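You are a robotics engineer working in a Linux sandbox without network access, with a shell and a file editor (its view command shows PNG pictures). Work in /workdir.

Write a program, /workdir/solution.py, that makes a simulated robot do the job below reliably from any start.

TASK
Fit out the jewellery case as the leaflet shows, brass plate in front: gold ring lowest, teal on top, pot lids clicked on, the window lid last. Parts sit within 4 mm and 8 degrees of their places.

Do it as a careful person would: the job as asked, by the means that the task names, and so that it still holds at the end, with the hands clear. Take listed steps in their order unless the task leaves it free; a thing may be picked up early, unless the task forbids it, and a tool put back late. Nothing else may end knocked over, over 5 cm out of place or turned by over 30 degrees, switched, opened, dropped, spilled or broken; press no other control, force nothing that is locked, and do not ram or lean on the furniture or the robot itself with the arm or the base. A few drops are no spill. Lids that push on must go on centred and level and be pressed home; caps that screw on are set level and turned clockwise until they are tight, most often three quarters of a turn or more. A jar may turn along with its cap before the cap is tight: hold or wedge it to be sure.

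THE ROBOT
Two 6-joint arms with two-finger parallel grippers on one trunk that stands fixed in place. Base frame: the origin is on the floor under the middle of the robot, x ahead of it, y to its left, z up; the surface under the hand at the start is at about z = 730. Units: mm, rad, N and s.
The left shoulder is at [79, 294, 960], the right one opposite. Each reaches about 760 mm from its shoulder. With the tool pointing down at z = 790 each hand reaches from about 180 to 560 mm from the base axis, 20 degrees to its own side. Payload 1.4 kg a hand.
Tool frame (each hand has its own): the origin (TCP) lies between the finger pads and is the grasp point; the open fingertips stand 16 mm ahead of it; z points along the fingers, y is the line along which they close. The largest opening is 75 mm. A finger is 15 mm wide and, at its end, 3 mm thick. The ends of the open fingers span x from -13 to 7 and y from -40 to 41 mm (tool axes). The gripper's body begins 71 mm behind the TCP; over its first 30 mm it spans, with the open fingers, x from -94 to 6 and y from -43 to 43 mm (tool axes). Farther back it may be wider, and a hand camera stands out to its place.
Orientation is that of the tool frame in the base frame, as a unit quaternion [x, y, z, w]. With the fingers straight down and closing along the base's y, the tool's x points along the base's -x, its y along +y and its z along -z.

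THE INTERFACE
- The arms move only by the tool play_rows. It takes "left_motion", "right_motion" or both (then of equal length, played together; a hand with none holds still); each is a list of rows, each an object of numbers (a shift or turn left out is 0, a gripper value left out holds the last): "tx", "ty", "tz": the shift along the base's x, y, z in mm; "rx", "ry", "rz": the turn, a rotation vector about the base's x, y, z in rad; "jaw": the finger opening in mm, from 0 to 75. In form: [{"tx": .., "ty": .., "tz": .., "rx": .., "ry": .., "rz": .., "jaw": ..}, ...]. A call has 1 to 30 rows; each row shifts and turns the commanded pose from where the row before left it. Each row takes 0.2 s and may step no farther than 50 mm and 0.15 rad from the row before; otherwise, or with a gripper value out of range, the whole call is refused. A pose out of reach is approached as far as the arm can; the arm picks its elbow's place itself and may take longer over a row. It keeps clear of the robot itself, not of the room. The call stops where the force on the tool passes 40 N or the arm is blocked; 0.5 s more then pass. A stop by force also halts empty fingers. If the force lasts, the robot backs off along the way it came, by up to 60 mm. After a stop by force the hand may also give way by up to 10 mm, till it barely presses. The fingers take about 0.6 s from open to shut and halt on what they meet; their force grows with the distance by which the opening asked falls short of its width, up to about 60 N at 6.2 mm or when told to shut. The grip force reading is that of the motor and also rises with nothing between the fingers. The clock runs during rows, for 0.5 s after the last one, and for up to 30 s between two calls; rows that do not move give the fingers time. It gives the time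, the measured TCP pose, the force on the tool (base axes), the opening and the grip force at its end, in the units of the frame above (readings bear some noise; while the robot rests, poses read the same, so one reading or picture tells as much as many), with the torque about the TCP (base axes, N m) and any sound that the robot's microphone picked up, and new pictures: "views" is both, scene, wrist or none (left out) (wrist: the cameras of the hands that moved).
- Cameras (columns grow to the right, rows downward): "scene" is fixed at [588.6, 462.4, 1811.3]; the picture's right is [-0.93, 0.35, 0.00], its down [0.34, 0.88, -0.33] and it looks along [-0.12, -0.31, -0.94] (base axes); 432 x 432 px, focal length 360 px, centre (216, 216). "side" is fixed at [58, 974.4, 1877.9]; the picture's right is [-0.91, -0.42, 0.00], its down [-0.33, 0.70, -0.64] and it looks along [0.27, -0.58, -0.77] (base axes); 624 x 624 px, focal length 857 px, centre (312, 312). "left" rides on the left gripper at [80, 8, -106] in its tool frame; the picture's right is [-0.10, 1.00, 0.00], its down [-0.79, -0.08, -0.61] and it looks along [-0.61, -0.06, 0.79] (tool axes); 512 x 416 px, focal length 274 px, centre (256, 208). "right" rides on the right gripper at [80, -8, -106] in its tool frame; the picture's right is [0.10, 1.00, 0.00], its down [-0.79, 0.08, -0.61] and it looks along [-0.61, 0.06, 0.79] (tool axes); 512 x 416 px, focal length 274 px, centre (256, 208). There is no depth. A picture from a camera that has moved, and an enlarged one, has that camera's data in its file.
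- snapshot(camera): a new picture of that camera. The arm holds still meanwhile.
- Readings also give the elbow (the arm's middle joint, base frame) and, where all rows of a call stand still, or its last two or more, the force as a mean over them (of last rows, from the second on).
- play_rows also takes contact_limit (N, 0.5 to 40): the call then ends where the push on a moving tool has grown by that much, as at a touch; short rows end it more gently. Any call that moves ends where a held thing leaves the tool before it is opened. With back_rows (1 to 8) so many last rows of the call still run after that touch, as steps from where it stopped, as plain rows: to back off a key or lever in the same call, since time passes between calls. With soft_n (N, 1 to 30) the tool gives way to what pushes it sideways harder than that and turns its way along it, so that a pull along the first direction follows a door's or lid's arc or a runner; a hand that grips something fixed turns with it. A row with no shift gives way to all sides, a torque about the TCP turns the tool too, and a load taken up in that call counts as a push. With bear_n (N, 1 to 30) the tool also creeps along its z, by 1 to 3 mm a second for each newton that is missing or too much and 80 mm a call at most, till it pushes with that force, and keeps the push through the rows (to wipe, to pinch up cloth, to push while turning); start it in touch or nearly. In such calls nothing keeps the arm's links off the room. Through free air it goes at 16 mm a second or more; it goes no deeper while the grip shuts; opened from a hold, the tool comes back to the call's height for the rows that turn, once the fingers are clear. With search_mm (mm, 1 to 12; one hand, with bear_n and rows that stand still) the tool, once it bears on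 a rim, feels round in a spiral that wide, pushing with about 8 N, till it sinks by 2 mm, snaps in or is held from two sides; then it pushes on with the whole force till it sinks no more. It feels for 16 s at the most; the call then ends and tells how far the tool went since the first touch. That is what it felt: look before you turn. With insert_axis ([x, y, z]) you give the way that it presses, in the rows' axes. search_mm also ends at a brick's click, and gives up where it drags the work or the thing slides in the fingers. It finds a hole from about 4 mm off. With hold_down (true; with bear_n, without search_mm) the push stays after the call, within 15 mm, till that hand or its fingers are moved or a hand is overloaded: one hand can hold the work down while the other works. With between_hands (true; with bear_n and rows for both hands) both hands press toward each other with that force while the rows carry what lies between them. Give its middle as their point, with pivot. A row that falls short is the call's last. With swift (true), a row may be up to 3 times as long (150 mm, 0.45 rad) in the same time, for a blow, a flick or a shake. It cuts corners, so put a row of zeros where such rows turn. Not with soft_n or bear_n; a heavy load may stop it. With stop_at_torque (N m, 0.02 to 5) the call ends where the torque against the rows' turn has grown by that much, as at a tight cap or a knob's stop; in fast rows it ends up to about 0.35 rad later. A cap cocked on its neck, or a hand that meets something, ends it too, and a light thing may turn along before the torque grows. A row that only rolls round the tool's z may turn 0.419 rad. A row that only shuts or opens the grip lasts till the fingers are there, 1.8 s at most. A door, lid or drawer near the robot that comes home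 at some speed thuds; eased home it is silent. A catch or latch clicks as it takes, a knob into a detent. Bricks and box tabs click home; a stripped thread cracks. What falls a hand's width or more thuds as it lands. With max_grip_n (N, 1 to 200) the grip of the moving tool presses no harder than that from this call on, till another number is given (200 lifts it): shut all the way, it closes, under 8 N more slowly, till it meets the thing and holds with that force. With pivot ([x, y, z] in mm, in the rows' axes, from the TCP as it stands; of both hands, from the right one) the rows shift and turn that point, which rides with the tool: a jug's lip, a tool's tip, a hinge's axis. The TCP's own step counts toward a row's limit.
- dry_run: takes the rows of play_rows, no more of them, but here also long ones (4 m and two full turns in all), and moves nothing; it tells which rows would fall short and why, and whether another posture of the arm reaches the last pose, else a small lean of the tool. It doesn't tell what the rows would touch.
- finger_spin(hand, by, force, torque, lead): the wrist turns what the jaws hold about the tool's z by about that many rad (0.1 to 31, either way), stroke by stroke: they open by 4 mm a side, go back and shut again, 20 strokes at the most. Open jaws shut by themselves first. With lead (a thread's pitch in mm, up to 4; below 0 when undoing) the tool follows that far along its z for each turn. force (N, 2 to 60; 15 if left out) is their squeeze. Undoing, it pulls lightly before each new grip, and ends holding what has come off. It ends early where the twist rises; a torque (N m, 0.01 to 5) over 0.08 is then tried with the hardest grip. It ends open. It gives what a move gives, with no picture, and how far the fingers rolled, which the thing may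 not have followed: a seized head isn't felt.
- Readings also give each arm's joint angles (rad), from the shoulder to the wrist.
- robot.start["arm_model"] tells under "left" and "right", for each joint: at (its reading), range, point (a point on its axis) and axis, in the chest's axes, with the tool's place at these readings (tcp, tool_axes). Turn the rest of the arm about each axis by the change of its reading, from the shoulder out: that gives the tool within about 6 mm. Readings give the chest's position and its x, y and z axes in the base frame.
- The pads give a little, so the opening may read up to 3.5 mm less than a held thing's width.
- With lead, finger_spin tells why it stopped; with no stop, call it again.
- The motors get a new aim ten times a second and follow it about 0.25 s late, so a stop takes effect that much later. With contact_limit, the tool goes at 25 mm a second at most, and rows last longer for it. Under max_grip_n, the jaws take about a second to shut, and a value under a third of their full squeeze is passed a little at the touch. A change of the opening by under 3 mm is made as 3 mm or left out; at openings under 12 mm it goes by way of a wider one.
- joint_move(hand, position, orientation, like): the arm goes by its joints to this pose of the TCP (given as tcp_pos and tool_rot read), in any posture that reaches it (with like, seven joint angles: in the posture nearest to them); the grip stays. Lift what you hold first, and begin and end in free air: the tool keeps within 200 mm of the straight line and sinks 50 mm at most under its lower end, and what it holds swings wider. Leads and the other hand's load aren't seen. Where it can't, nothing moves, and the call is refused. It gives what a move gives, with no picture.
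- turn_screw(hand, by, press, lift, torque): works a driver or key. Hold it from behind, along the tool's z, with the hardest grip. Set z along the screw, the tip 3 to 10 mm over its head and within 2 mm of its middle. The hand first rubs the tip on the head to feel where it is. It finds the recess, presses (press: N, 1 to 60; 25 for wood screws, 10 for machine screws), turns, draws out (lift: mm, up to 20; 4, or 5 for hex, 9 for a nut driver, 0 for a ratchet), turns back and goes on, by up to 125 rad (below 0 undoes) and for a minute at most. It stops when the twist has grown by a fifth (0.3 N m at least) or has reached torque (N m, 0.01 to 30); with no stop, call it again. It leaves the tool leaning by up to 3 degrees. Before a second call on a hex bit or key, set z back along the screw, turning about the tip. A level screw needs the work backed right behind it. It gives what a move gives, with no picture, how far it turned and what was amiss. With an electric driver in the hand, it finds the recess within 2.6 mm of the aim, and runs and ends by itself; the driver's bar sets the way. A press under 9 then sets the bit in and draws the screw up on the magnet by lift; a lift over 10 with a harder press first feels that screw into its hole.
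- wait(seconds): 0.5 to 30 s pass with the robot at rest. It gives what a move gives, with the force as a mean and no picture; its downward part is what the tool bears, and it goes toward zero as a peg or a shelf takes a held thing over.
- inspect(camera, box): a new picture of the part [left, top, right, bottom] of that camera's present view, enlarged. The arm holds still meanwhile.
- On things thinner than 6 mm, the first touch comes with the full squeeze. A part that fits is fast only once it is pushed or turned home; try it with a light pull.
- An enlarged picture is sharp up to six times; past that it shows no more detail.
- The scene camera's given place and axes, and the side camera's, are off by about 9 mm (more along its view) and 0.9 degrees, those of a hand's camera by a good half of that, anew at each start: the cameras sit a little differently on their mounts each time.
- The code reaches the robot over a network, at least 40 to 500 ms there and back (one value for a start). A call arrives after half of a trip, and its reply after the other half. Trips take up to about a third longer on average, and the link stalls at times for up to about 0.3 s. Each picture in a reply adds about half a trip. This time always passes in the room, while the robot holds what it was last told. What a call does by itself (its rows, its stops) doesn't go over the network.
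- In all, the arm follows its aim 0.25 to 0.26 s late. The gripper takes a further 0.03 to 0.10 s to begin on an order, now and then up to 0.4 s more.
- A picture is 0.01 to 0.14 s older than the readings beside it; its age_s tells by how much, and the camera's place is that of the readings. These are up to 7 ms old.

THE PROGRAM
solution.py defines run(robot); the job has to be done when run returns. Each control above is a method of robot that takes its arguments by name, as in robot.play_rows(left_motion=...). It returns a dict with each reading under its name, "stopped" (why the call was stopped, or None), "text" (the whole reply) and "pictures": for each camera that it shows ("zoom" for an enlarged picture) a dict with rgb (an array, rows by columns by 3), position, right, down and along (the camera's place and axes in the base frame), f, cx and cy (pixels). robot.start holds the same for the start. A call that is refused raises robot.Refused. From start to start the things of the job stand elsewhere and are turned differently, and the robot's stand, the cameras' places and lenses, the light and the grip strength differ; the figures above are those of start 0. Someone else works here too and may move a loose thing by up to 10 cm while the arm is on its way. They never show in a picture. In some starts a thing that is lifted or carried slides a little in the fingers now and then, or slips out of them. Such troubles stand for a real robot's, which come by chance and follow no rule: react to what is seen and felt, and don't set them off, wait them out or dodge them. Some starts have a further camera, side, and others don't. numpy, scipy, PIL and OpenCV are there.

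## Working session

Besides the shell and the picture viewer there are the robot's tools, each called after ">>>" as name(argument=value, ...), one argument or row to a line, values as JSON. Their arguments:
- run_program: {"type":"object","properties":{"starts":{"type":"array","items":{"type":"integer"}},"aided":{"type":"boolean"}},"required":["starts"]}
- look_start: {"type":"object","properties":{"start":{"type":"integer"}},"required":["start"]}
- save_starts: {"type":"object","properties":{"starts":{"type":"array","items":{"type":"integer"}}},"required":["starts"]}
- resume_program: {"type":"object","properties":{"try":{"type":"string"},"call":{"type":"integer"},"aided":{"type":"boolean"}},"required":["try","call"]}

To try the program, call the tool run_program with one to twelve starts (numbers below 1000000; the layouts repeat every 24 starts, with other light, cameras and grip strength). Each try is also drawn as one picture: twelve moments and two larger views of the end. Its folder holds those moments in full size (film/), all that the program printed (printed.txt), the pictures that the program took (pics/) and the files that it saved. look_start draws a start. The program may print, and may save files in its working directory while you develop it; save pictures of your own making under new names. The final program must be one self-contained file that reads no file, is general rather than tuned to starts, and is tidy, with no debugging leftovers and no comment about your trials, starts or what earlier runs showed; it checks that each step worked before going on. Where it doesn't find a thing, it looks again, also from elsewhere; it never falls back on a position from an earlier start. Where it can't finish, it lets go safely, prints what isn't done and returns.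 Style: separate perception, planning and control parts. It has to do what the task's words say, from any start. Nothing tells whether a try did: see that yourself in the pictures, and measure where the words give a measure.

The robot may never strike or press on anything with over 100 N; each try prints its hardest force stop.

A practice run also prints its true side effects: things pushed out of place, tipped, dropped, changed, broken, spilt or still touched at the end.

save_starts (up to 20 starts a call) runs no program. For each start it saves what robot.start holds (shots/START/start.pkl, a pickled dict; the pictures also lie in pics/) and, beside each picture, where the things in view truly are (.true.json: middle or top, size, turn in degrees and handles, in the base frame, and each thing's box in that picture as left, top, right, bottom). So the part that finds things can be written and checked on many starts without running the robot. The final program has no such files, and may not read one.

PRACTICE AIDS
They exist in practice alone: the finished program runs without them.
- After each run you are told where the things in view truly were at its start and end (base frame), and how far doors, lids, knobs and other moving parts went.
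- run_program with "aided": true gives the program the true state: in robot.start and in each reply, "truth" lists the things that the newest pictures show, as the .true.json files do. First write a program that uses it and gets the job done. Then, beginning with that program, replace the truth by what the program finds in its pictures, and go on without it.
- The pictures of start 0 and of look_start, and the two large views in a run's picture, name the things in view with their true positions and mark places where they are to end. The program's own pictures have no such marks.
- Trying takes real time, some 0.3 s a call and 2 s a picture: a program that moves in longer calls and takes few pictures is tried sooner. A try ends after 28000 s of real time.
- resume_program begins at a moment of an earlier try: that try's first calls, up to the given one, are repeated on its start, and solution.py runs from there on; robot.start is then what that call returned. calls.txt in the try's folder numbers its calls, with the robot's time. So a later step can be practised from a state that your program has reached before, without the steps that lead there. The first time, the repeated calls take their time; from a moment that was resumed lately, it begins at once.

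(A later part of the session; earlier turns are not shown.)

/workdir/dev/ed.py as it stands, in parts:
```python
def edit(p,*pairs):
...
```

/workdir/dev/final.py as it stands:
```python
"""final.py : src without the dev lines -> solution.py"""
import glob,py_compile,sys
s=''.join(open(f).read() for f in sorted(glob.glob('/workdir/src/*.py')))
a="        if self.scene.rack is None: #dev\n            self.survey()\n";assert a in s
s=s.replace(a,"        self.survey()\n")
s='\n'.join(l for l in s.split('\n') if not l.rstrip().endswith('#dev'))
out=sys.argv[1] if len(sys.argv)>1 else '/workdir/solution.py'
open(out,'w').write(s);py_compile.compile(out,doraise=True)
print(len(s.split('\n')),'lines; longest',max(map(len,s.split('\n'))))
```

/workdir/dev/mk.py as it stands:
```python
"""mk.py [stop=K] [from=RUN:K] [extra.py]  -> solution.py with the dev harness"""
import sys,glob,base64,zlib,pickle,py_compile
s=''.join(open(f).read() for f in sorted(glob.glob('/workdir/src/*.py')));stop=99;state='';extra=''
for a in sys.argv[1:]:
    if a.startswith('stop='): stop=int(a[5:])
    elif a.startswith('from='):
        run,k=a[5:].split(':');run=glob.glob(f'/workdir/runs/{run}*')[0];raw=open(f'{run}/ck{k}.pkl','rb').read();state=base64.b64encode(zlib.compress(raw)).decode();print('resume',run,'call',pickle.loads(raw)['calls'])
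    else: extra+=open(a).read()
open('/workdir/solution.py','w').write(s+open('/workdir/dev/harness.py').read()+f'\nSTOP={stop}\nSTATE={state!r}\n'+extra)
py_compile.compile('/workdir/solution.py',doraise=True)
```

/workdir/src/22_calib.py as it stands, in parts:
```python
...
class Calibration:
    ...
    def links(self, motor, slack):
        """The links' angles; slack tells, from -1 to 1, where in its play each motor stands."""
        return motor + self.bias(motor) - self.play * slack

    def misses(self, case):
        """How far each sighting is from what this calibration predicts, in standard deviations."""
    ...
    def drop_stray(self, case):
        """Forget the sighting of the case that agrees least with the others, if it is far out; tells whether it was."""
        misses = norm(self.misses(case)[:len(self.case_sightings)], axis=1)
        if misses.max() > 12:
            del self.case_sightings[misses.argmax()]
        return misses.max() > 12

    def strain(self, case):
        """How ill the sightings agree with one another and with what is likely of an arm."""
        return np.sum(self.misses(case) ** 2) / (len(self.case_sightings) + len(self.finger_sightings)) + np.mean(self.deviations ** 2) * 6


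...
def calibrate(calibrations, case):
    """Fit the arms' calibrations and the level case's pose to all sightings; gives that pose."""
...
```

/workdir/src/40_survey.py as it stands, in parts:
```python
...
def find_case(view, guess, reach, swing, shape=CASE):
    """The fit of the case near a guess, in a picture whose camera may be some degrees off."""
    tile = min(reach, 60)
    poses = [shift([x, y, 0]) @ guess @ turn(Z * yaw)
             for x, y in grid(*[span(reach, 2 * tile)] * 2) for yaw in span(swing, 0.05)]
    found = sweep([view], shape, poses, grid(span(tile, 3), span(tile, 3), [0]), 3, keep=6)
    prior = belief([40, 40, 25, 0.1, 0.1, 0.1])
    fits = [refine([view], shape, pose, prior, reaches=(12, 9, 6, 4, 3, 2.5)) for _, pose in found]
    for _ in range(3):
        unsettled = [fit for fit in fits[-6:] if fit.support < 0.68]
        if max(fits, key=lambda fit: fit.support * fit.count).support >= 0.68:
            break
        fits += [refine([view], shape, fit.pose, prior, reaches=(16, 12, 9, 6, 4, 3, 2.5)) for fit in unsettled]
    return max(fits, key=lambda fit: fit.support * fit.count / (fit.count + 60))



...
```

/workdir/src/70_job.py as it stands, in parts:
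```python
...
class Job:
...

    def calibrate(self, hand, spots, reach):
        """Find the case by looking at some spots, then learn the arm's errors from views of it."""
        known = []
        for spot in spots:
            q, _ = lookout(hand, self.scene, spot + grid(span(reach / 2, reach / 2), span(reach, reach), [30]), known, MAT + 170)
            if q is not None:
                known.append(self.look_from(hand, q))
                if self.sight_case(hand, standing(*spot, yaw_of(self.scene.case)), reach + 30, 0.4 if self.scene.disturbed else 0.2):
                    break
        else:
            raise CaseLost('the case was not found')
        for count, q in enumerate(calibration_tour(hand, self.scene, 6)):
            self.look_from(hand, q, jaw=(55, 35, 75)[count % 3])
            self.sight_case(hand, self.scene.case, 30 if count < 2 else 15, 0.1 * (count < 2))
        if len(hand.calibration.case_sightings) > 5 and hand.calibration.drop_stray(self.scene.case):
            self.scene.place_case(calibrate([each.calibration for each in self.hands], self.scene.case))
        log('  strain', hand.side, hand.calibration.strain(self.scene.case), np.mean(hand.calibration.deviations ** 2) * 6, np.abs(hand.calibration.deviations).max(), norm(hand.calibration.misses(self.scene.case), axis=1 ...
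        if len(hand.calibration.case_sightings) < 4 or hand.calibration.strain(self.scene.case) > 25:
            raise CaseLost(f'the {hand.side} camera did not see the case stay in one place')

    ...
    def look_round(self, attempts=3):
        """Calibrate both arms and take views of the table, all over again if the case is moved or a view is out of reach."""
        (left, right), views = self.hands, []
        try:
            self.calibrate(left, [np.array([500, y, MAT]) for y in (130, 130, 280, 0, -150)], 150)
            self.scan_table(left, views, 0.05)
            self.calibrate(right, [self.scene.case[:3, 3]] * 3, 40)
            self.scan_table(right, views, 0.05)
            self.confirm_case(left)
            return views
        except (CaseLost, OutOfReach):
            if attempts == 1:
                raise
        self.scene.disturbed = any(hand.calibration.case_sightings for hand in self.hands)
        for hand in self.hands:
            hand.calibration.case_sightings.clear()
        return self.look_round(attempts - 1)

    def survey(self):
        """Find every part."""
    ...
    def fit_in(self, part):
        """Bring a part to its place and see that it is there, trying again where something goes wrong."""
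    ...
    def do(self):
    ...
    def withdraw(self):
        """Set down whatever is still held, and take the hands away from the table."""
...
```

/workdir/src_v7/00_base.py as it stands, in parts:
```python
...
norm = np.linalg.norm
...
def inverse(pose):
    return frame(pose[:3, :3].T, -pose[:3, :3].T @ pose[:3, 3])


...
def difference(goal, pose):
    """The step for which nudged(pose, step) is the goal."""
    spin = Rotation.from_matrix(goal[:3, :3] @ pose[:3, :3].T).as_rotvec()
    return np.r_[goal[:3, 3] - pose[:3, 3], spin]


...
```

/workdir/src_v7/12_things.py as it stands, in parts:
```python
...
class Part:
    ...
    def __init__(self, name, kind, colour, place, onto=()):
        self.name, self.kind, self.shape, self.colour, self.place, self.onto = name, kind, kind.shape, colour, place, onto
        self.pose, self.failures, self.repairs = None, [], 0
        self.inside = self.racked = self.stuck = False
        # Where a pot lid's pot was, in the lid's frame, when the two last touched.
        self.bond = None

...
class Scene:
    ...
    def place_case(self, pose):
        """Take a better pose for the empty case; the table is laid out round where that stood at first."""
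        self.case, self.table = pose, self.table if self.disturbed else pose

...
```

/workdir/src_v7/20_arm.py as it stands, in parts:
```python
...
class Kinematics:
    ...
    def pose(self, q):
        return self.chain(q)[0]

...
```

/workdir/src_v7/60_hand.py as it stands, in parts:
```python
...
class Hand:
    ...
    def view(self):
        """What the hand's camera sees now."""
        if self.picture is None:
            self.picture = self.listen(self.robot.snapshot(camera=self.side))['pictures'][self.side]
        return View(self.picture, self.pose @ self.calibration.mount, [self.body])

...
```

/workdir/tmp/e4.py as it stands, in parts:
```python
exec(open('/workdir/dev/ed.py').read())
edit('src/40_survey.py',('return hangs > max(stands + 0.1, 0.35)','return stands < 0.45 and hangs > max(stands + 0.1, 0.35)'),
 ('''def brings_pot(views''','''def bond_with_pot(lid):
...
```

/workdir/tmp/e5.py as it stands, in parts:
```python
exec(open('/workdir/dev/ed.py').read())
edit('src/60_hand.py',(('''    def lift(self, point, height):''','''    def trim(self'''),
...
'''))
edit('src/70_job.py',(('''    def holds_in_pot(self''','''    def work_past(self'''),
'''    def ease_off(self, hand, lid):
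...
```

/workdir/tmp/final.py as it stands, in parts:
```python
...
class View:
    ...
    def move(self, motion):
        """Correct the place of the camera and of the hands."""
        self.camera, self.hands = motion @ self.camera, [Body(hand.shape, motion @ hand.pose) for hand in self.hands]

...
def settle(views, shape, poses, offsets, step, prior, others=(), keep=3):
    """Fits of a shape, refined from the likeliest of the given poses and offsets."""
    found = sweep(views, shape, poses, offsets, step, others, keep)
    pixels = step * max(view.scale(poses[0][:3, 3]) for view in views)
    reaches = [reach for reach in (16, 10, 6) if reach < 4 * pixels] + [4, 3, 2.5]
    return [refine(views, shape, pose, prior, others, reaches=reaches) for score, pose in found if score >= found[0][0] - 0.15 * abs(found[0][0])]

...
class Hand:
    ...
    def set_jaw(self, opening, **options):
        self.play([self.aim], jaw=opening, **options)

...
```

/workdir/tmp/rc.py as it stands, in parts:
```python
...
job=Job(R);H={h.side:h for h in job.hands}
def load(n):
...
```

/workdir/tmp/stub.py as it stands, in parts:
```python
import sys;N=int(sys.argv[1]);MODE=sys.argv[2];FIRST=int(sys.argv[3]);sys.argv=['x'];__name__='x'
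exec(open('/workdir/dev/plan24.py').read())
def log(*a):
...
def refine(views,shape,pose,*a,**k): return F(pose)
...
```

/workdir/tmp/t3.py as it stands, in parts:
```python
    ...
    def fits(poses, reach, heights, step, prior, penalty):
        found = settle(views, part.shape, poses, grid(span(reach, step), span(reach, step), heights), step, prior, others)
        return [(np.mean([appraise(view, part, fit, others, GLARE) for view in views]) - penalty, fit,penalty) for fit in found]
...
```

```bash
cd /workdir && sed -i 's/        self.pose, self.failures, self.repairs = None, \[\], 0/        self.pose, self.origin, self.failures, self.repairs = None, None, [], 0/' src/12_things.py && cat >> tmp/rc.py <<'E'
h=job.hands[1];c=h.calibration
np.set_printoptions(precision=2)
for s,m in zip(c.case_sightings,c.misses(job.scene.case)):
    cam=c.kinematics.pose(c.links(s.motor,s.slack))@c.mount
    print('q',s.motor,'miss',difference(inverse(job.scene.case)@cam@inverse(s.camera),np.eye(4))*[1,1,1,57,57,57],'%.1f'%norm(m))
for k in range(3):
    d=k>0 and c.drop_stray(job.scene.case)
    job.scene.place_case(calibrate([e.calibration for e in job.hands],job.scene.case))
    print('again',d,'strain %.1f dev %.1f'%(c.strain(job.scene.case),np.mean(c.deviations**2)*6),norm(c.misses(job.scene.case),axis=1)[:8],job.scene.case[:3,3],'left %.1f'%job.hands[0].calibration.strain(job.scene.case))
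print('offset',c.offset*57.3,'flex',c.flex*1e3)
E
(python3 tmp/rc.py 237 2 4 6 8 9 11 12 23 25 27 29 31 35 36 38 > tmp/r1.txt 2>&1 & python3 tmp/rc.py 237 43 44 46 47 50 52 53 64 68 69 70 72 73 74 > tmp/r2.txt 2>&1; wait); grep -v "sight left" tmp/r1.txt | tail -22;  grep -v "sight left" tmp/r2.txt
```

```text
left strain 9.3 dev 4.2 max 1.9 7 [2.9 1.8 1.7 2.4 3.7 3.7 4.4 1.  1.  0.8 0.7 0.5 0.9 0.9]
[[-1.9 -0.7  0.1  0.6 -0.2  1.2]
 [-0.  -0.4 -0.5  0.8 -0.9 -0. ]
 [-0.9 -0.4 -1.6 -1.5 -0.4 -0.2]
 [ 0.1  0.   0.1 -0.3  1.7 -0.6]]
right strain 62.0 dev 10.5 max 3.6 7 [ 4.5  7.  24.6  3.5  6.4  1.4  6.   1.   1.   0.8  0.8  1.   1.2  1.1  1.1]
[[-2.7  1.7 -0.3  3.6 -0.8 -0.6]
 [ 0.  -1.9 -1.  -2.7  0.5  0. ]
 [ 0.8  0.7  0.1  0.3 -1.1 -0.3]
 [-0.2  1.2  0.8  0.5  0.7  0. ]]
[428.3  97.4 736.9]
q [0.85 0.9  0.69 1.28 0.26 0.82] miss [-0.94  0.99  0.13 -0.43  0.28 -0.14] 4.5
q [ 0.77  0.83  0.83  1.15 -0.14 -0.41] miss [ 1.48  1.66  1.72 -0.07 -0.15 -0.08] 7.0
q [ 1.1   0.48  1.54  0.54  0.42 -0.09] miss [-4.62 -6.47 -5.8  -0.98  0.2  -0.3 ] 24.6
q [ 0.8   0.27  1.58  0.77 -0.13  1.58] miss [ 0.26  0.94  0.55 -0.44 -0.17 -0.1 ] 3.5
q [1.37 0.43 1.44 0.89 0.75 1.86] miss [-0.52 -1.19  1.87 -0.39 -0.02 -0.76] 6.4
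q [ 0.44  0.2   1.96  0.35 -0.49 -1.25] miss [ 0.31 -0.33  0.29 -0.06 -0.15 -0.02] 1.4
q [ 0.35  0.69  1.19  0.92 -0.66 -1.82] miss [-1.    0.38 -1.91  0.31  0.6   0.05] 6.0
again False strain 62.0 dev 10.5 [ 4.55  6.98 24.56  3.51  6.38  1.38  6.    1.  ] [428.35  97.38 736.86] left 9.2
again True strain 19.3 dev 9.4 [4.85 3.88 3.15 6.26 2.82 6.   0.94 0.94] [428.52  97.38 737.03] left 9.1
again False strain 19.3 dev 9.4 [4.85 3.87 3.15 6.26 2.83 6.   0.94 0.94] [428.52  97.39 737.03] left 9.1
offset [-3.23  1.63 -1.08 10.24 -2.37 -2.01] flex [  0.     0.18   2.12 -11.58   7.18   0.  ]
64 75   sight right 88 82 876 [26.5 47.1 26.2]
68 55   sight right 89 80 771 [14.3  4.2  7.8]
69 35   sight right 84 82 865 [-15.9 -14.  -11.5]
70 75   sight right 86 41 490 [-17.9  12.4  -7.9]
72 55   sight right 83 85 472 [16.9  4.6 30.3]
73 35   sight right 81 82 795 [ 0.3 -6.6 -1.4]
74 75   sight right 91 84 570 [ 1.4 -1.4 -4.2]
left strain 7.7 dev 3.8 max 2.0 7 [1.6 2.1 0.9 3.4 2.7 3.7 3.1 1.  0.7 0.9 0.6 0.7 0.6 1.1]
[[-2.  -0.7  0.6  0.5 -0.1  1.1]
 [ 0.  -0.4 -1.5  1.  -0.8  0. ]
 [-0.4  0.9  0.3 -0.   0.2 -1. ]
 [ 0.1  0.   0.2 -0.3  1.6 -0.6]]
right strain 181.5 dev 23.1 max 4.4 6 [ 2.9 38.1 20.6 11.2  3.7  5.2  1.1  1.2  1.2  1.8  1.5  0.9  0.5]
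[[-2.8  2.4  0.4  3.3 -0.7 -0.7]
 [-0.  -3.7 -2.8 -0.6 -0.9  0. ]
 [ 1.4 -3.6  4.4  2.5 -0.5  0.2]
 [-0.2  1.1  0.8 -0.1  0.8 -0.3]]
[428.7  96.5 736.1]
q [0.85 0.86 0.74 1.29 0.26 0.82] miss [-0.59  0.58  0.64 -0.3   0.15 -0.1 ] 2.9
q [ 0.61  0.94  0.63  1.14 -0.38  0.21] miss [ 7.97  8.67 10.09  0.14  0.22 -0.03] 38.1
q [ 0.72  0.53  1.41  0.65 -0.21  1.48] miss [-5.94 -4.08 -3.87 -0.78  0.42 -0.12] 20.6
q [ 0.67 -0.11  2.41  0.01 -0.17 -0.69] miss [ 0.9   0.5   2.3  -0.9  -0.6  -0.05] 11.2
q [ 0.99  0.51  1.49  0.61  0.23 -1.38] miss [ 0.05 -0.69  0.06 -0.21  0.14 -0.28] 3.7
q [ 0.35  0.65  1.25  0.9  -0.65 -1.78] miss [-0.1   0.69 -1.92  0.36  0.23  0.16] 5.2
again False strain 181.6 dev 23.0 [ 2.93 38.03 20.73 11.18  3.7   5.14  1.06  1.21] [428.69  96.52 736.12] left 7.7
again True strain 57.6 dev 31.7 [ 7.04 11.59  9.08  3.05  4.78  1.27  1.45  1.31] [427.98  94.38 734.67] left 6.8
again False strain 57.6 dev 31.8 [ 7.1  11.46  9.09  3.06  4.77  1.27  1.45  1.31] [427.98  94.37 734.66] left 6.8
offset [-3.5   3.24  1.85  9.31 -2.29 -2.18] flex [  0.    -4.07  -3.19 -18.35   0.57   0.  ]
```

```bash
cd /workdir && python3 - <<'E'
exec(open('/workdir/dev/ed.py').read())
edit('src/70_job.py',
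("    def calibrate(self, hand, spots, reach):","    def calibrate(self, hand, spots, reach, limit):"),
("hand.calibration.strain(self.scene.case) > 25:","hand.calibration.strain(self.scene.case) > limit:"),
('''all over again if the case is moved or a view is out of reach."""
        (left, right), views = self.hands, []''','''all over again if the case is moved or a view is out of reach.

        Sightings that disagree time after time are put down to the arm rather than to the case, so more strain is borne then.
        """
        (left, right), views, limit = self.hands, [], (200, 60, 25)[attempts - 1]'''),
("(130, 130, 280, 0, -150)], 150)","(130, 130, 280, 0, -150)], 150, limit)"),
("[self.scene.case[:3, 3]] * 3, 40)","[self.scene.case[:3, 3]] * 3, 40, limit)"))
edit('src/40_survey.py',(("    for _ in range(3):\n        unsettled","    return max(fits, key=lambda fit: fit.support * fit.count / (fit.count + 60))"),
"""    for _ in range(3):
        # Where the camera is far off, the fit takes more than one pass to settle.
        if max(fits, key=lambda fit: fit.support * fit.count).support < 0.68:
            fits += [refine([view], shape, fit.pose, prior, reaches=(16, 12, 9, 6, 4, 3, 2.5)) for fit in fits[-len(found):]]
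"""))
E
cat > tmp/ex.py <<'E'

TIMECAP=1900
def experiment(job):
    job.survey()
    if job.scene.case[1,3]>205 and job.scene.case[0,3]<480:
        lid=job.scene.parts[-1];real=job.pick
        def fake(part,move):
            job.pick=real;part.origin=part.pose;move.hand.set_jaw(0);move.hand.grasp,move.hand.load=move.grasp,part
        job.pick=fake;job.fit_in(lid);job.withdraw();print('lid done')
    else:
        job.do();job.withdraw()
E
sed -n '/^def find_case/,/^$/p' src/40_survey.py; (timeout 100 python3 tmp/stub.py 0 bad 15 2>&1 | tail -3) & python3 tmp/rc.py 237 2 4 6 8 9 11 12 23 25 27 29 31 35 36 38 | grep "again\|sight right"; wait; python3 dev/final.py && python3 dev/lint.py && python3 dev/mk.py tmp/ex.py && tail -16 solution.py | cut -c1-150
```

```text
def find_case(view, guess, reach, swing, shape=CASE):
    """The fit of the case near a guess, in a picture whose camera may be some degrees off."""
    tile = min(reach, 60)
    poses = [shift([x, y, 0]) @ guess @ turn(Z * yaw)
             for x, y in grid(*[span(reach, 2 * tile)] * 2) for yaw in span(swing, 0.05)]
    found = sweep([view], shape, poses, grid(span(tile, 3), span(tile, 3), [0]), 3, keep=6)
    prior = belief([40, 40, 25, 0.1, 0.1, 0.1])
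    fits = [refine([view], shape, pose, prior, reaches=(12, 9, 6, 4, 3, 2.5)) for _, pose in found]
    for _ in range(3):
        # Where the camera is far off, the fit takes more than one pass to settle.
        if max(fits, key=lambda fit: fit.support * fit.count).support < 0.68:
            fits += [refine([view], shape, fit.pose, prior, reaches=(16, 12, 9, 6, 4, 3, 2.5)) for fit in fits[-len(found):]]
    return max(fits, key=lambda fit: fit.support * fit.count / (fit.count + 60))

  swung 8.3 of 4.0 [ 3.6 -1.4  8.3 -0.4 -1.  -0. ] 0.8
  GATE window lid 7 try 0 to -1.0: -1.3 -0.8 [-2.7  0.8 -1.3  1.4  4.7  0. ]
DONE []
23 75   sight right 89 81 880 [27.5 48.2 25.4]
25 75   sight right 86 79 788 [ 4.6 -0.4  2.5]
27 55   sight right 89 82 672 [ -8.1 -13.8  -7.2]
29 35   sight right 83 32 504 [-13.7  -0.   -3. ]
31 75   sight right 86 83 745 [11.2  7.5 16.3]
35 55   sight right 81 87 514 [ 1.7 -3.7  5.1]
36 35   sight right 85 83 509 [4.9 0.1 2.5]
38 75   sight right 92 82 577 [-2.9 -0.8 -3.8]
again False strain 62.0 dev 10.5 [ 4.55  6.98 24.56  3.51  6.38  1.38  6.    1.  ] [428.35  97.38 736.86] left 9.2
again True strain 19.3 dev 9.4 [4.85 3.88 3.15 6.26 2.82 6.   0.94 0.94] [428.52  97.38 737.03] left 9.1
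again False strain 19.3 dev 9.4 [4.85 3.87 3.15 6.26 2.83 6.   0.94 0.94] [428.52  97.39 737.03] left 9.1
2662 lines; longest 157
undefined set()
attrs {'halt', 'parting', '_replace', 'dip'}
unused []
    except Exception: log(traceback.format_exc());print(traceback.format_exc()[-300:])
    log('END sim %d real %d cpu %d'%(_R.time,time.time()-_t0,time.process_time()));pickle.dump(_kept,open('kept.pkl','wb'));pickle.dump(_hops,open('ho

STOP=99
STATE=''

TIMECAP=1900
def experiment(job):
    job.survey()
    if job.scene.case[1,3]>205 and job.scene.case[0,3]<480:
        lid=job.scene.parts[-1];real=job.pick
        def fake(part,move):
            job.pick=real;part.origin=part.pose;move.hand.set_jaw(0);move.hand.grasp,move.hand.load=move.grasp,part
        job.pick=fake;job.fit_in(lid);job.withdraw();print('lid done')
    else:
        job.do();job.withdraw()
```

```bash
cd /workdir && D=$(date -d '17:44' +%s) && sed -i "s/^TIMECAP=1900/TIMECAP=min(2000,$D-_t0) if abs($D-_t0)<4000 else 1900/; s/case\[1,3\]>205 and job.scene.case\[0,3\]<480/case[1,3]>170 and job.scene.case[0,3]<490/" tmp/ex.py && python3 dev/final.py && cp solution.py tmp/final_048.py && python3 dev/mk.py tmp/ex.py && grep -n "^TIMECAP\|TIMECAP=" solution.py
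```

```text
2662 lines; longest 157
2712:PARTCAP=600;TIMECAP=9000
2789:TIMECAP=min(2000,1798307040-_t0) if abs(1798307040-_t0)<4000 else 1900
```

>>> run_program(
  starts=[236,237,227],
  aided=false,
)

```text
start 236: the program ran to its end; ended at 1344 s after 704 calls; force stops 0; side effects: case pot jade is still touched; picture: runs/049_start236/film.png
truly, at the start (base frame, mm): walnut jewellery case middle [544.0, 180.0, 764.0], turned -90.0 degrees; long divider middle [435.0, 460.0, 758.0], turned -90.0 degrees; short divider middle [395.0, 460.0, 758.0], turned -90.0 degrees; short divider middle [355.0, 460.0, 758.0], turned -90.0 degrees; pink ring roll middle [636.0, 11.0, 754.0], turned -65.0 degrees; pink ring roll middle [694.0, -156.0, 748.0], turned -16.0 degrees; pink ring roll middle [338.0, -43.0, 754.0], turned -135.0 degrees; blue watch pillow middle [497.0, -286.0, 752.0], turned 9.0 degrees; black ring post middle [328.0, 127.0, 758.0], turned 106.0 degrees; gold band ring middle [385.0, 140.0, 740.0], turned -90.0 degrees; silver band ring middle [385.0, 80.0, 740.0], turned -90.0 degrees; teal band ring middle [385.0, 200.0, 740.0], turned -90.0 degrees; white earring pot middle [517.0, -104.0, 752.0], turned 41.0 degrees; red earring pot middle [501.0, -195.0, 752.0], turned 90.0 degrees; green earring pot middle [500.0, -10.0, 752.0], turned -90.0 degrees; window lid middle [570.0, 460.0, 755.0], turned -90.0 degrees
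truly, at the end (base frame, mm): walnut jewellery case middle [544.0, 180.0, 764.0], turned -90.0 degrees; long divider middle [545.0, 180.0, 759.0], turned -90.0 degrees; short divider middle [545.0, 142.0, 759.0], turned 180.0 degrees; short divider middle [545.0, 218.0, 759.0], turned 180.0 degrees; pink ring roll middle [585.0, 255.0, 760.0], turned -89.0 degrees; pink ring roll middle [586.0, 233.0, 760.0], turned 93.0 degrees; pink ring roll middle [586.0, 279.0, 760.0], turned -88.0 degrees; blue watch pillow middle [584.0, 105.0, 760.0], turned -90.0 degrees; black ring post middle [584.0, 180.0, 764.0], turned -138.0 degrees; gold band ring middle [583.0, 181.0, 754.0], turned -59.0 degrees; silver band ring middle [583.0, 180.0, 763.0], turned -29.0 degrees; teal band ring middle [583.0, 181.0, 772.0], turned -75.0 degrees; white earring pot middle [517.0, -104.0, 752.0], turned 41.0 degrees; red earring pot middle [501.0, -195.0, 752.0], turned 90.0 degrees; green earring pot middle [504.0, 105.0, 805.0], turned -104.0 degrees; window lid middle [570.0, 460.0, 755.0], turned -90.0 degrees
dev stop

start 237: the program ran to its end; ended at 1327 s after 735 calls; force stops 1, the hardest at 40 N; side effects: none; picture: runs/049_start237/film.png
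truly, at the start (base frame, mm): walnut jewellery case middle [443.0, 108.0, 764.0], turned -90.0 degrees; long divider middle [335.0, 389.0, 758.0], turned -90.0 degrees; short divider middle [295.0, 389.0, 758.0], turned -90.0 degrees; short divider middle [255.0, 390.0, 758.0], turned -90.0 degrees; pink ring roll middle [408.0, -300.0, 754.0], turned -94.0 degrees; pink ring roll middle [595.0, -152.0, 751.0], turned 76.0 degrees; pink ring roll middle [497.0, -77.0, 754.0], turned 133.0 degrees; blue watch pillow middle [497.0, -326.0, 754.0], turned 85.0 degrees; black ring post middle [226.0, 139.0, 758.0], turned 96.0 degrees; gold band ring middle [283.0, 69.0, 740.0], turned -90.0 degrees; silver band ring middle [283.0, 9.0, 740.0], turned -90.0 degrees; teal band ring middle [284.0, 129.0, 740.0], turned -90.0 degrees; white earring pot middle [390.0, -159.0, 752.0], turned -170.0 degrees; red earring pot middle [397.0, -251.0, 752.0], turned -90.0 degrees; green earring pot middle [415.0, -77.0, 752.0], turned 104.0 degrees; window lid middle [470.0, 388.0, 755.0], turned -90.0 degrees
truly, at the end (base frame, mm): walnut jewellery case middle [442.0, 108.0, 764.0], turned -90.0 degrees; long divider middle [444.0, 108.0, 759.0], turned 90.0 degrees; short divider middle [443.0, 70.0, 759.0], turned 180.0 degrees; short divider middle [443.0, 146.0, 759.0], turned 180.0 degrees; pink ring roll middle [483.0, 207.0, 760.0], turned -89.0 degrees; pink ring roll middle [484.0, 184.0, 760.0], turned 93.0 degrees; pink ring roll middle [483.0, 161.0, 760.0], turned 93.0 degrees; blue watch pillow middle [483.0, 34.0, 760.0], turned 90.0 degrees; black ring post middle [482.0, 108.0, 764.0], turned -167.0 degrees; gold band ring middle [481.0, 109.0, 754.0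], turned -124.0 degrees; silver band ring middle [481.0, 110.0, 763.0], turned -47.0 degrees; teal band ring middle [481.0, 109.0, 772.0], turned -58.0 degrees; white earring pot middle [390.0, -159.0, 752.0], turned -170.0 degrees; red earring pot middle [397.0, -251.0, 752.0], turned -90.0 degrees; green earring pot middle [403.0, 33.0, 758.0], turned 119.0 degrees; window lid middle [470.0, 388.0, 755.0], turned -90.0 degrees
Trying again: the case is not where it was.
Trying again: the case is not where it was.
dev stop

start 227: the program ran to its end; ended at 322 s after 104 calls; force stops 0; side effects: none; picture: runs/049_start227/film.png
truly, at the start (base frame, mm): walnut jewellery case middle [435.0, 227.0, 764.0], turned -90.0 degrees; long divider middle [326.0, 507.0, 758.0], turned -90.0 degrees; short divider middle [286.0, 507.0, 758.0], turned -90.0 degrees; short divider middle [246.0, 507.0, 758.0], turned -90.0 degrees; pink ring roll middle [475.0, 6.0, 754.0], turned 13.0 degrees; pink ring roll middle [300.0, -202.0, 754.0], turned -121.0 degrees; pink ring roll middle [535.0, -86.0, 754.0], turned -82.0 degrees; blue watch pillow middle [574.0, -154.0, 752.0], turned -99.0 degrees; black ring post middle [282.0, 335.0, 758.0], turned 108.0 degrees; gold band ring middle [276.0, 187.0, 740.0], turned -90.0 degrees; silver band ring middle [277.0, 127.0, 740.0], turned -90.0 degrees; teal band ring middle [276.0, 247.0, 740.0], turned -90.0 degrees; white earring pot middle [399.0, -31.0, 752.0], turned -122.0 degrees; red earring pot middle [380.0, -144.0, 752.0], turned -67.0 degrees; green earring pot middle [382.0, 49.0, 752.0], turned 116.0 degrees; window lid middle [461.0, 507.0, 755.0], turned -90.0 degrees
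truly, at the end (base frame, mm): walnut jewellery case middle [435.0, 227.0, 764.0], turned -90.0 degrees; long divider middle [326.0, 507.0, 758.0], turned -90.0 degrees; short divider middle [286.0, 507.0, 758.0], turned -90.0 degrees; short divider middle [246.0, 507.0, 758.0], turned -90.0 degrees; pink ring roll middle [475.0, 6.0, 754.0], turned 13.0 degrees; pink ring roll middle [300.0, -202.0, 754.0], turned -121.0 degrees; pink ring roll middle [535.0, -86.0, 754.0], turned -82.0 degrees; blue watch pillow middle [574.0, -154.0, 752.0], turned -99.0 degrees; black ring post middle [282.0, 335.0, 758.0], turned 108.0 degrees; gold band ring middle [276.0, 187.0, 740.0], turned -90.0 degrees; silver band ring middle [277.0, 127.0, 740.0], turned -90.0 degrees; teal band ring middle [276.0, 247.0, 740.0], turned -90.0 degrees; white earring pot middle [399.0, -31.0, 752.0], turned -122.0 degrees; red earring pot middle [380.0, -144.0, 752.0], turned -67.0 degrees; green earring pot middle [382.0, 49.0, 752.0], turned 116.0 degrees; window lid middle [436.0, 227.0, 805.0], turned -90.0 degrees
Trying again: the window lid has left the fingers.
lid done
```

```bash
cd /workdir && python3 dev/final.py && python3 dev/lint.py; for r in 236 237 227; do echo "-- $r"; grep -h "confirm\|strain\|TROUBLE\|find window" runs/049_start$r/out.txt | cut -c1-170; done; grep -n "force" runs/049_start237/out.txt | grep -i "TEXT" | cut -c1-330; N=$(grep -n "TEXT" runs/049_start237/out.txt | grep -i "force" | head -1 | cut -d: -f1); sed -n "$((N-9)),$((N+7))p" runs/049_start237/out.txt | cut -c1-230; grep -B4 "TROUBLE" runs/049_start237/out.txt | cut -c1-170
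```

```text
2662 lines; longest 157
undefined set()
attrs {'parting', 'dip', '_replace', 'halt'}
unused []
-- 236
8|   strain left 6.015043202504036 1.5913768838318658 1.30337344424044 [ 1.4  3.4  3.2  3.6  2.2  2.9  1.7  0.8  1.4  0.8  1.0  1.5  1.2  1.1]
21|   strain right 6.256374910175692 4.1914956174163684 1.8750106119970587 [ 1.9  1.2  2.0  1.1  1.8  2.9  1.1  0.5  0.8  0.4  0.5  1.3  1.3  1.1]
28|   confirm 78 802 [-0.3 -0.6  0.4 -0.0 -0.0 -0.0]
28|   find window lid 78 [ 576.0  457.3  731.6] 1
-- 237
8|   strain left 6.853364599498919 2.9259774119281197 1.947471177363395 [ 2.7  2.3  1.4  1.8  3.0  2.4  4.2  0.9  0.9  0.8  1.2  0.6  0.7  0.8]
21|   strain right 21.801547572780112 9.722410778307044 3.4890948073438013 [ 6.5  2.1  5.9  2.4  7.1  2.3  4.6  1.1  0.9  1.0  0.7  0.8  0.6  0.7]
30|   confirm 83 859 [ 1.2 -1.8 -0.1 -0.0 -0.0  0.0]
30|   find window lid 80 [ 465.1  394.1  733.3] 0
328| TROUBLE the case is not where it was
389| TROUBLE the case is not where it was
-- 227
8|   strain left 8.03461961215384 3.372811580145889 2.0414167976752235 [ 0.8  2.0  4.6  1.9  2.3  3.1  2.4  0.7  0.9  1.1  0.9  1.7  2.1  1.9]
22|   strain right 7.124336158810667 4.368049153040183 3.0525956914616286 [ 2.3  2.2  1.4  1.2  1.5  1.2  2.3  2.5  1.9  1.1  0.9  1.3  1.2  1.1]
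29|   confirm 75 856 [ 0.9 -0.3  0.5 -0.0 -0.0 -0.0]
29|   find window lid 68 [ 484.7  507.2  728.3] 0
32| TROUBLE the window lid has left the fingers
36|   find window lid 78 [ 488.2  505.0  730.2] 1
565:567|    TEXT stopped in row 8 (right hand): the force on the tool passed its limit at 40 N (the readings are from after the stop); the commanded pose is now the measured one ['stopped in row 8 (right hand): the force on the tool passed its limit at 40 N (the readings are from after the stop); the commanded pose is now the me
560|   case 65 1684 [  2.4  11.7  -1.3   3.5   4.2 -29.6]
560|  examine ring roll right 61 95 [-0.3  0.0  0.1  0.2  0.1  3.0] 0.38
561|    TEXT stopped in row 8 (right hand): the arm was blocked; the commanded pose is now the measured one ['stopped in row 8 (right hand): the arm was blocked; the commanded pose is now the measured one']
561|    restart right [ 455.1  181.0  938.4]
562|    stall 8 of 8 [ 10.0 -14.5 -16.4  34.6 -26.6  16.5] [-7.2 -6.5 -2.9] stopped in row 8 (right hand): the arm was blocked; the commanded pose
564|   case 67 1853 [ 3.8  3.2  0.9 -1.8  7.9  0.3]
564|  examine ring roll right 78 65 [-2.0  1.3  0.1  0.1 -0.3  1.3] 0.33
565|    off goal [  0.2  24.5  91.5 -22.1  -3.8  -1.3]
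565|    restart right [ 487.3  142.5  846.1]
567|    TEXT stopped in row 8 (right hand): the force on the tool passed its limit at 40 N (the readings are from after the stop); the commanded pose is now the measured one ['stopped in row 8 (right hand): the force on the tool p
567|    restart right [ 483.9  140.0  862.8]
568|    stall 0 of 8 [ -1.6 -58.3 -63.7   1.2  27.7  -0.5] [ 5.8  4.3  0.5] stopped in row 8 (right hand): the force on the tool passed its limit 
570|   case 53 1984 [-1.0 -1.2 -2.1  0.5 13.2  1.9]
570|  examine ring roll right 60 120 [ 0.8 -0.5  0.3  0.5 -0.6  3.1] 0.41
570| === 8 gold ring  sim 1069 real 1567 cpu 225
570|  plan gold ring L w24 o44 s0/1 h0 t0 c1.1
573|   spot gold ring 60 77 [ 1.5  0.5  1.3 -0.7  0.1  0.0]
325|    TEXT stopped in row 9 (right hand): the arm was blocked; the commanded pose is now the measured one ['stopped in row 9 (right hand): the arm was blocked; the comm
325|    restart right [ 445.7  231.5  874.3]
326|    stall 9 of 9 [ -0.0 -45.4 -29.6  28.4  -2.3   2.8] [ 0.8  3.1  0.6] stopped in row 9 (right hand): the arm was blocked; the commanded pose
328|   case 18 1600 [ 3.0  8.5  5.6 -7.4 -8.3  9.7]
328| TROUBLE the case is not where it was
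--
383|   case 74 943 [ 0.1  0.7 -2.4  0.8  5.8  0.1]
383|   load 85 85 [-0.0 -0.0  0.0  2.3  2.8 -1.7] gap 43.4
383|   GATE pillow 0 try 0 to -1.0: 1.0 1.0 [  0.8   0.7   1.0 -35.5  34.6  -9.9]
389|   case 22 1567 [ -1.6  -4.6   3.5 -30.1  39.9  18.4]
389| TROUBLE the case is not where it was
```

```bash
cd /workdir && sed '/^h=job.hands\[1\];c=/,$d' tmp/rc.py > tmp/rc3.py && cat >> tmp/rc3.py <<'E'
for n in (15,17,19,20,22,63):
    h=load(n);fit=find_case(h.view(),job.scene.case,15,0.05)
    print('confirm',n,round(fit.support*100),fit.count,'%.1f'%norm((fit.pose-job.scene.case)[:2,3]))
E
timeout 120 python3 tmp/rc3.py 236 2 4 6 8 10 12 13 26 28 30 32 33 35 36 | grep "confirm\|strain"
```

```text
left strain 7.6 dev 2.9 max 2.1 7 [1.6 3.6 3.3 3.9 2.6 2.7 2.  0.9 1.3 0.6 0.8 1.1 0.8 1.1]
right strain 6.8 dev 4.0 max 1.9 7 [1.7 3.  0.9 2.2 3.  1.  2.6 0.6 1.  0.6 0.3 1.3 0.9 0.5]
confirm 15 81 346 0.5
confirm 17 81 370 3.3
confirm 19 78 525 1.1
confirm 20 0 0 21.2
confirm 22 81 369 0.8
confirm 63 70 753 27.2
```

View /workdir/runs/047_start221/film.png

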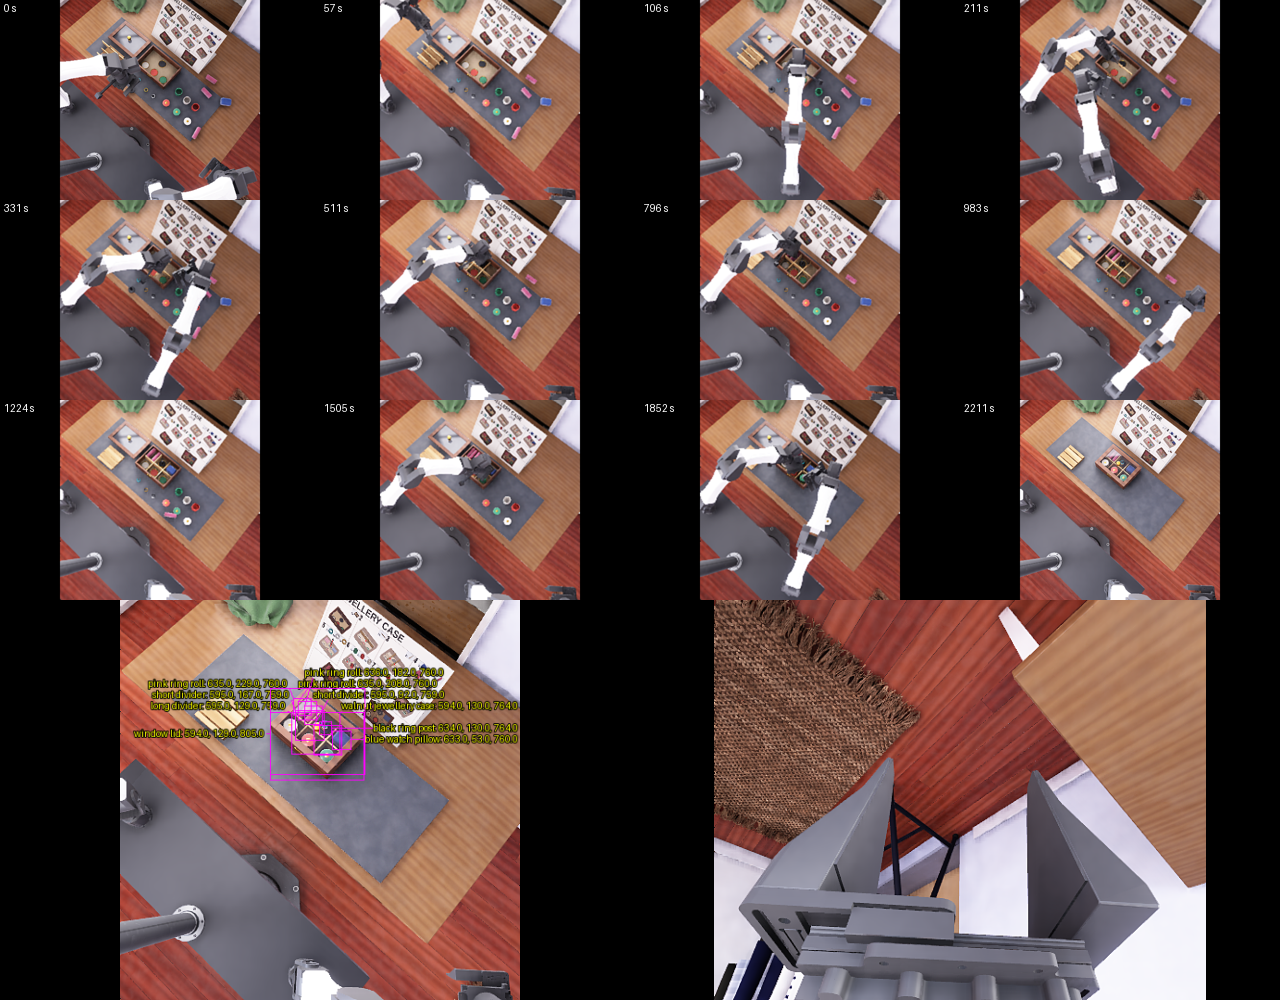

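```bash
cd /workdir && diff tmp/final_046.py solution.py; grep -nE "#dev|\blog\(|\bkeep\(|open\(|pickle|truth" solution.py; sed "s#^exec(open('/workdir/dev/plan24.py').read())#exec(open('/workdir/dev/plan24.py').read());exec(open('/workdir/solution.py').read())#; s/^job.do()/Job.survey=lambda s:None;job.do()/" tmp/stub.py > tmp/stubf.py && timeout 200 python3 tmp/stubf.py 21 bad 0 2>&1 | tail -5; cmp solution.py tmp/final_048.py && echo same
```

```text
534c534
<         self.pose, self.failures, self.repairs = None, [], 0
---
>         self.pose, self.origin, self.failures, self.repairs = None, None, [], 0
797a798,804
>     def drop_stray(self, case):
>         """Forget the sighting of the case that agrees least with the others, if it is far out; tells whether it was."""
>         misses = norm(self.misses(case)[:len(self.case_sightings)], axis=1)
>         if misses.max() > 12:
>             del self.case_sightings[misses.argmax()]
>         return misses.max() > 12
> 
1061a1069,1072
>     for _ in range(3):
>         # Where the camera is far off, the fit takes more than one pass to settle.
>         if max(fits, key=lambda fit: fit.support * fit.count).support < 0.68:
>             fits += [refine([view], shape, fit.pose, prior, reaches=(16, 12, 9, 6, 4, 3, 2.5)) for fit in fits[-len(found):]]
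2048c2059
<     def calibrate(self, hand, spots, reach):
---
>     def calibrate(self, hand, spots, reach, limit):
2062c2073,2075
<         if len(hand.calibration.case_sightings) < 4 or hand.calibration.strain(self.scene.case) > 25:
---
>         if len(hand.calibration.case_sightings) > 5 and hand.calibration.drop_stray(self.scene.case):
>             self.scene.place_case(calibrate([each.calibration for each in self.hands], self.scene.case))
>         if len(hand.calibration.case_sightings) < 4 or hand.calibration.strain(self.scene.case) > limit:
2064a2078,2084
>     def confirm_case(self, hand):
>         """Make sure that a calibrated hand still sees the case in its place, or the other would take a move for its own error."""
>         q, _ = lookout(hand, self.scene, apply(self.scene.case, grid(span(60, 60), span(90, 90), [30])), (), MAT + 170)
>         fit = find_case(self.look_from(hand, q), self.scene.case, 15, 0.05)
>         if fit.support < 0.5 or norm((fit.pose - self.scene.case)[:2, 3]) > 8:
>             raise CaseLost('the case was moved while the arms were calibrated')
> 
2083,2084c2103,2107
<         """Calibrate both arms and take views of the table, all over again if the case is moved or a view is out of reach."""
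<         (left, right), views = self.hands, []
---
>         """Calibrate both arms and take views of the table, all over again if the case is moved or a view is out of reach.
> 
>         Sightings that disagree time after time are put down to the arm rather than to the case, so more strain is borne then.
>         """
>         (left, right), views, limit = self.hands, [], (200, 60, 25)[attempts - 1]
2086c2109
<             self.calibrate(left, [np.array([500, y, MAT]) for y in (130, 130, 280, 0, -150)], 150)
---
>             self.calibrate(left, [np.array([500, y, MAT]) for y in (130, 130, 280, 0, -150)], 150, limit)
2088c2111
<             self.calibrate(right, [self.scene.case[:3, 3]] * 3, 40)
---
>             self.calibrate(right, [self.scene.case[:3, 3]] * 3, 40, limit)
2089a2113
>             self.confirm_case(left)
2285c2309
<         part.failures.pop()
---
>         part.origin = part.pose
2286a2311,2313
>         if not hand.holding:
>             raise Trouble(f'the {part.name} has slipped out as it was lifted')
>         part.failures.pop()
2518c2545,2551
<         if norm((part.pose - place)[:2, 3]) < 20:
---
>         near = norm((part.pose - place)[:2, 3]) < 20
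>         if near and part.kind is WINDOW_LID:
>             # The rim of the open case looks like the frame of its lid, so the table is searched first.
>             part.pose = part.origin
>             with contextlib.suppress(Trouble):
>                 return self.search(hand, part)
>         if near:
2568c2601
<         for _ in range(12):
---
>         for _ in range(15):
  pick white pot lid L w44 o64 s38/38 h0 t0 c2.4 b0.95/1.78
  pick white pot lid L w44 o64 s0/0 h0 t0 c1.6 b1.43/1.43
Trying again: the white pot lid does not come off its pot.
  pick window lid L w22 o42 s8/8 h0 t0 c0.1 b1.27/1.15
DONE []
same
```

```bash
cd /workdir && wc -l solution.py && python3 -c "import ast;t=ast.parse(open('solution.py').read());print('parses; run defined:', any(isinstance(n,ast.FunctionDef) and n.name=='run' for n in t.body))" && cmp solution.py tmp/final_048.py && echo same_as_final
```

```text
2661 solution.py
parses; run defined: True
same_as_final
```

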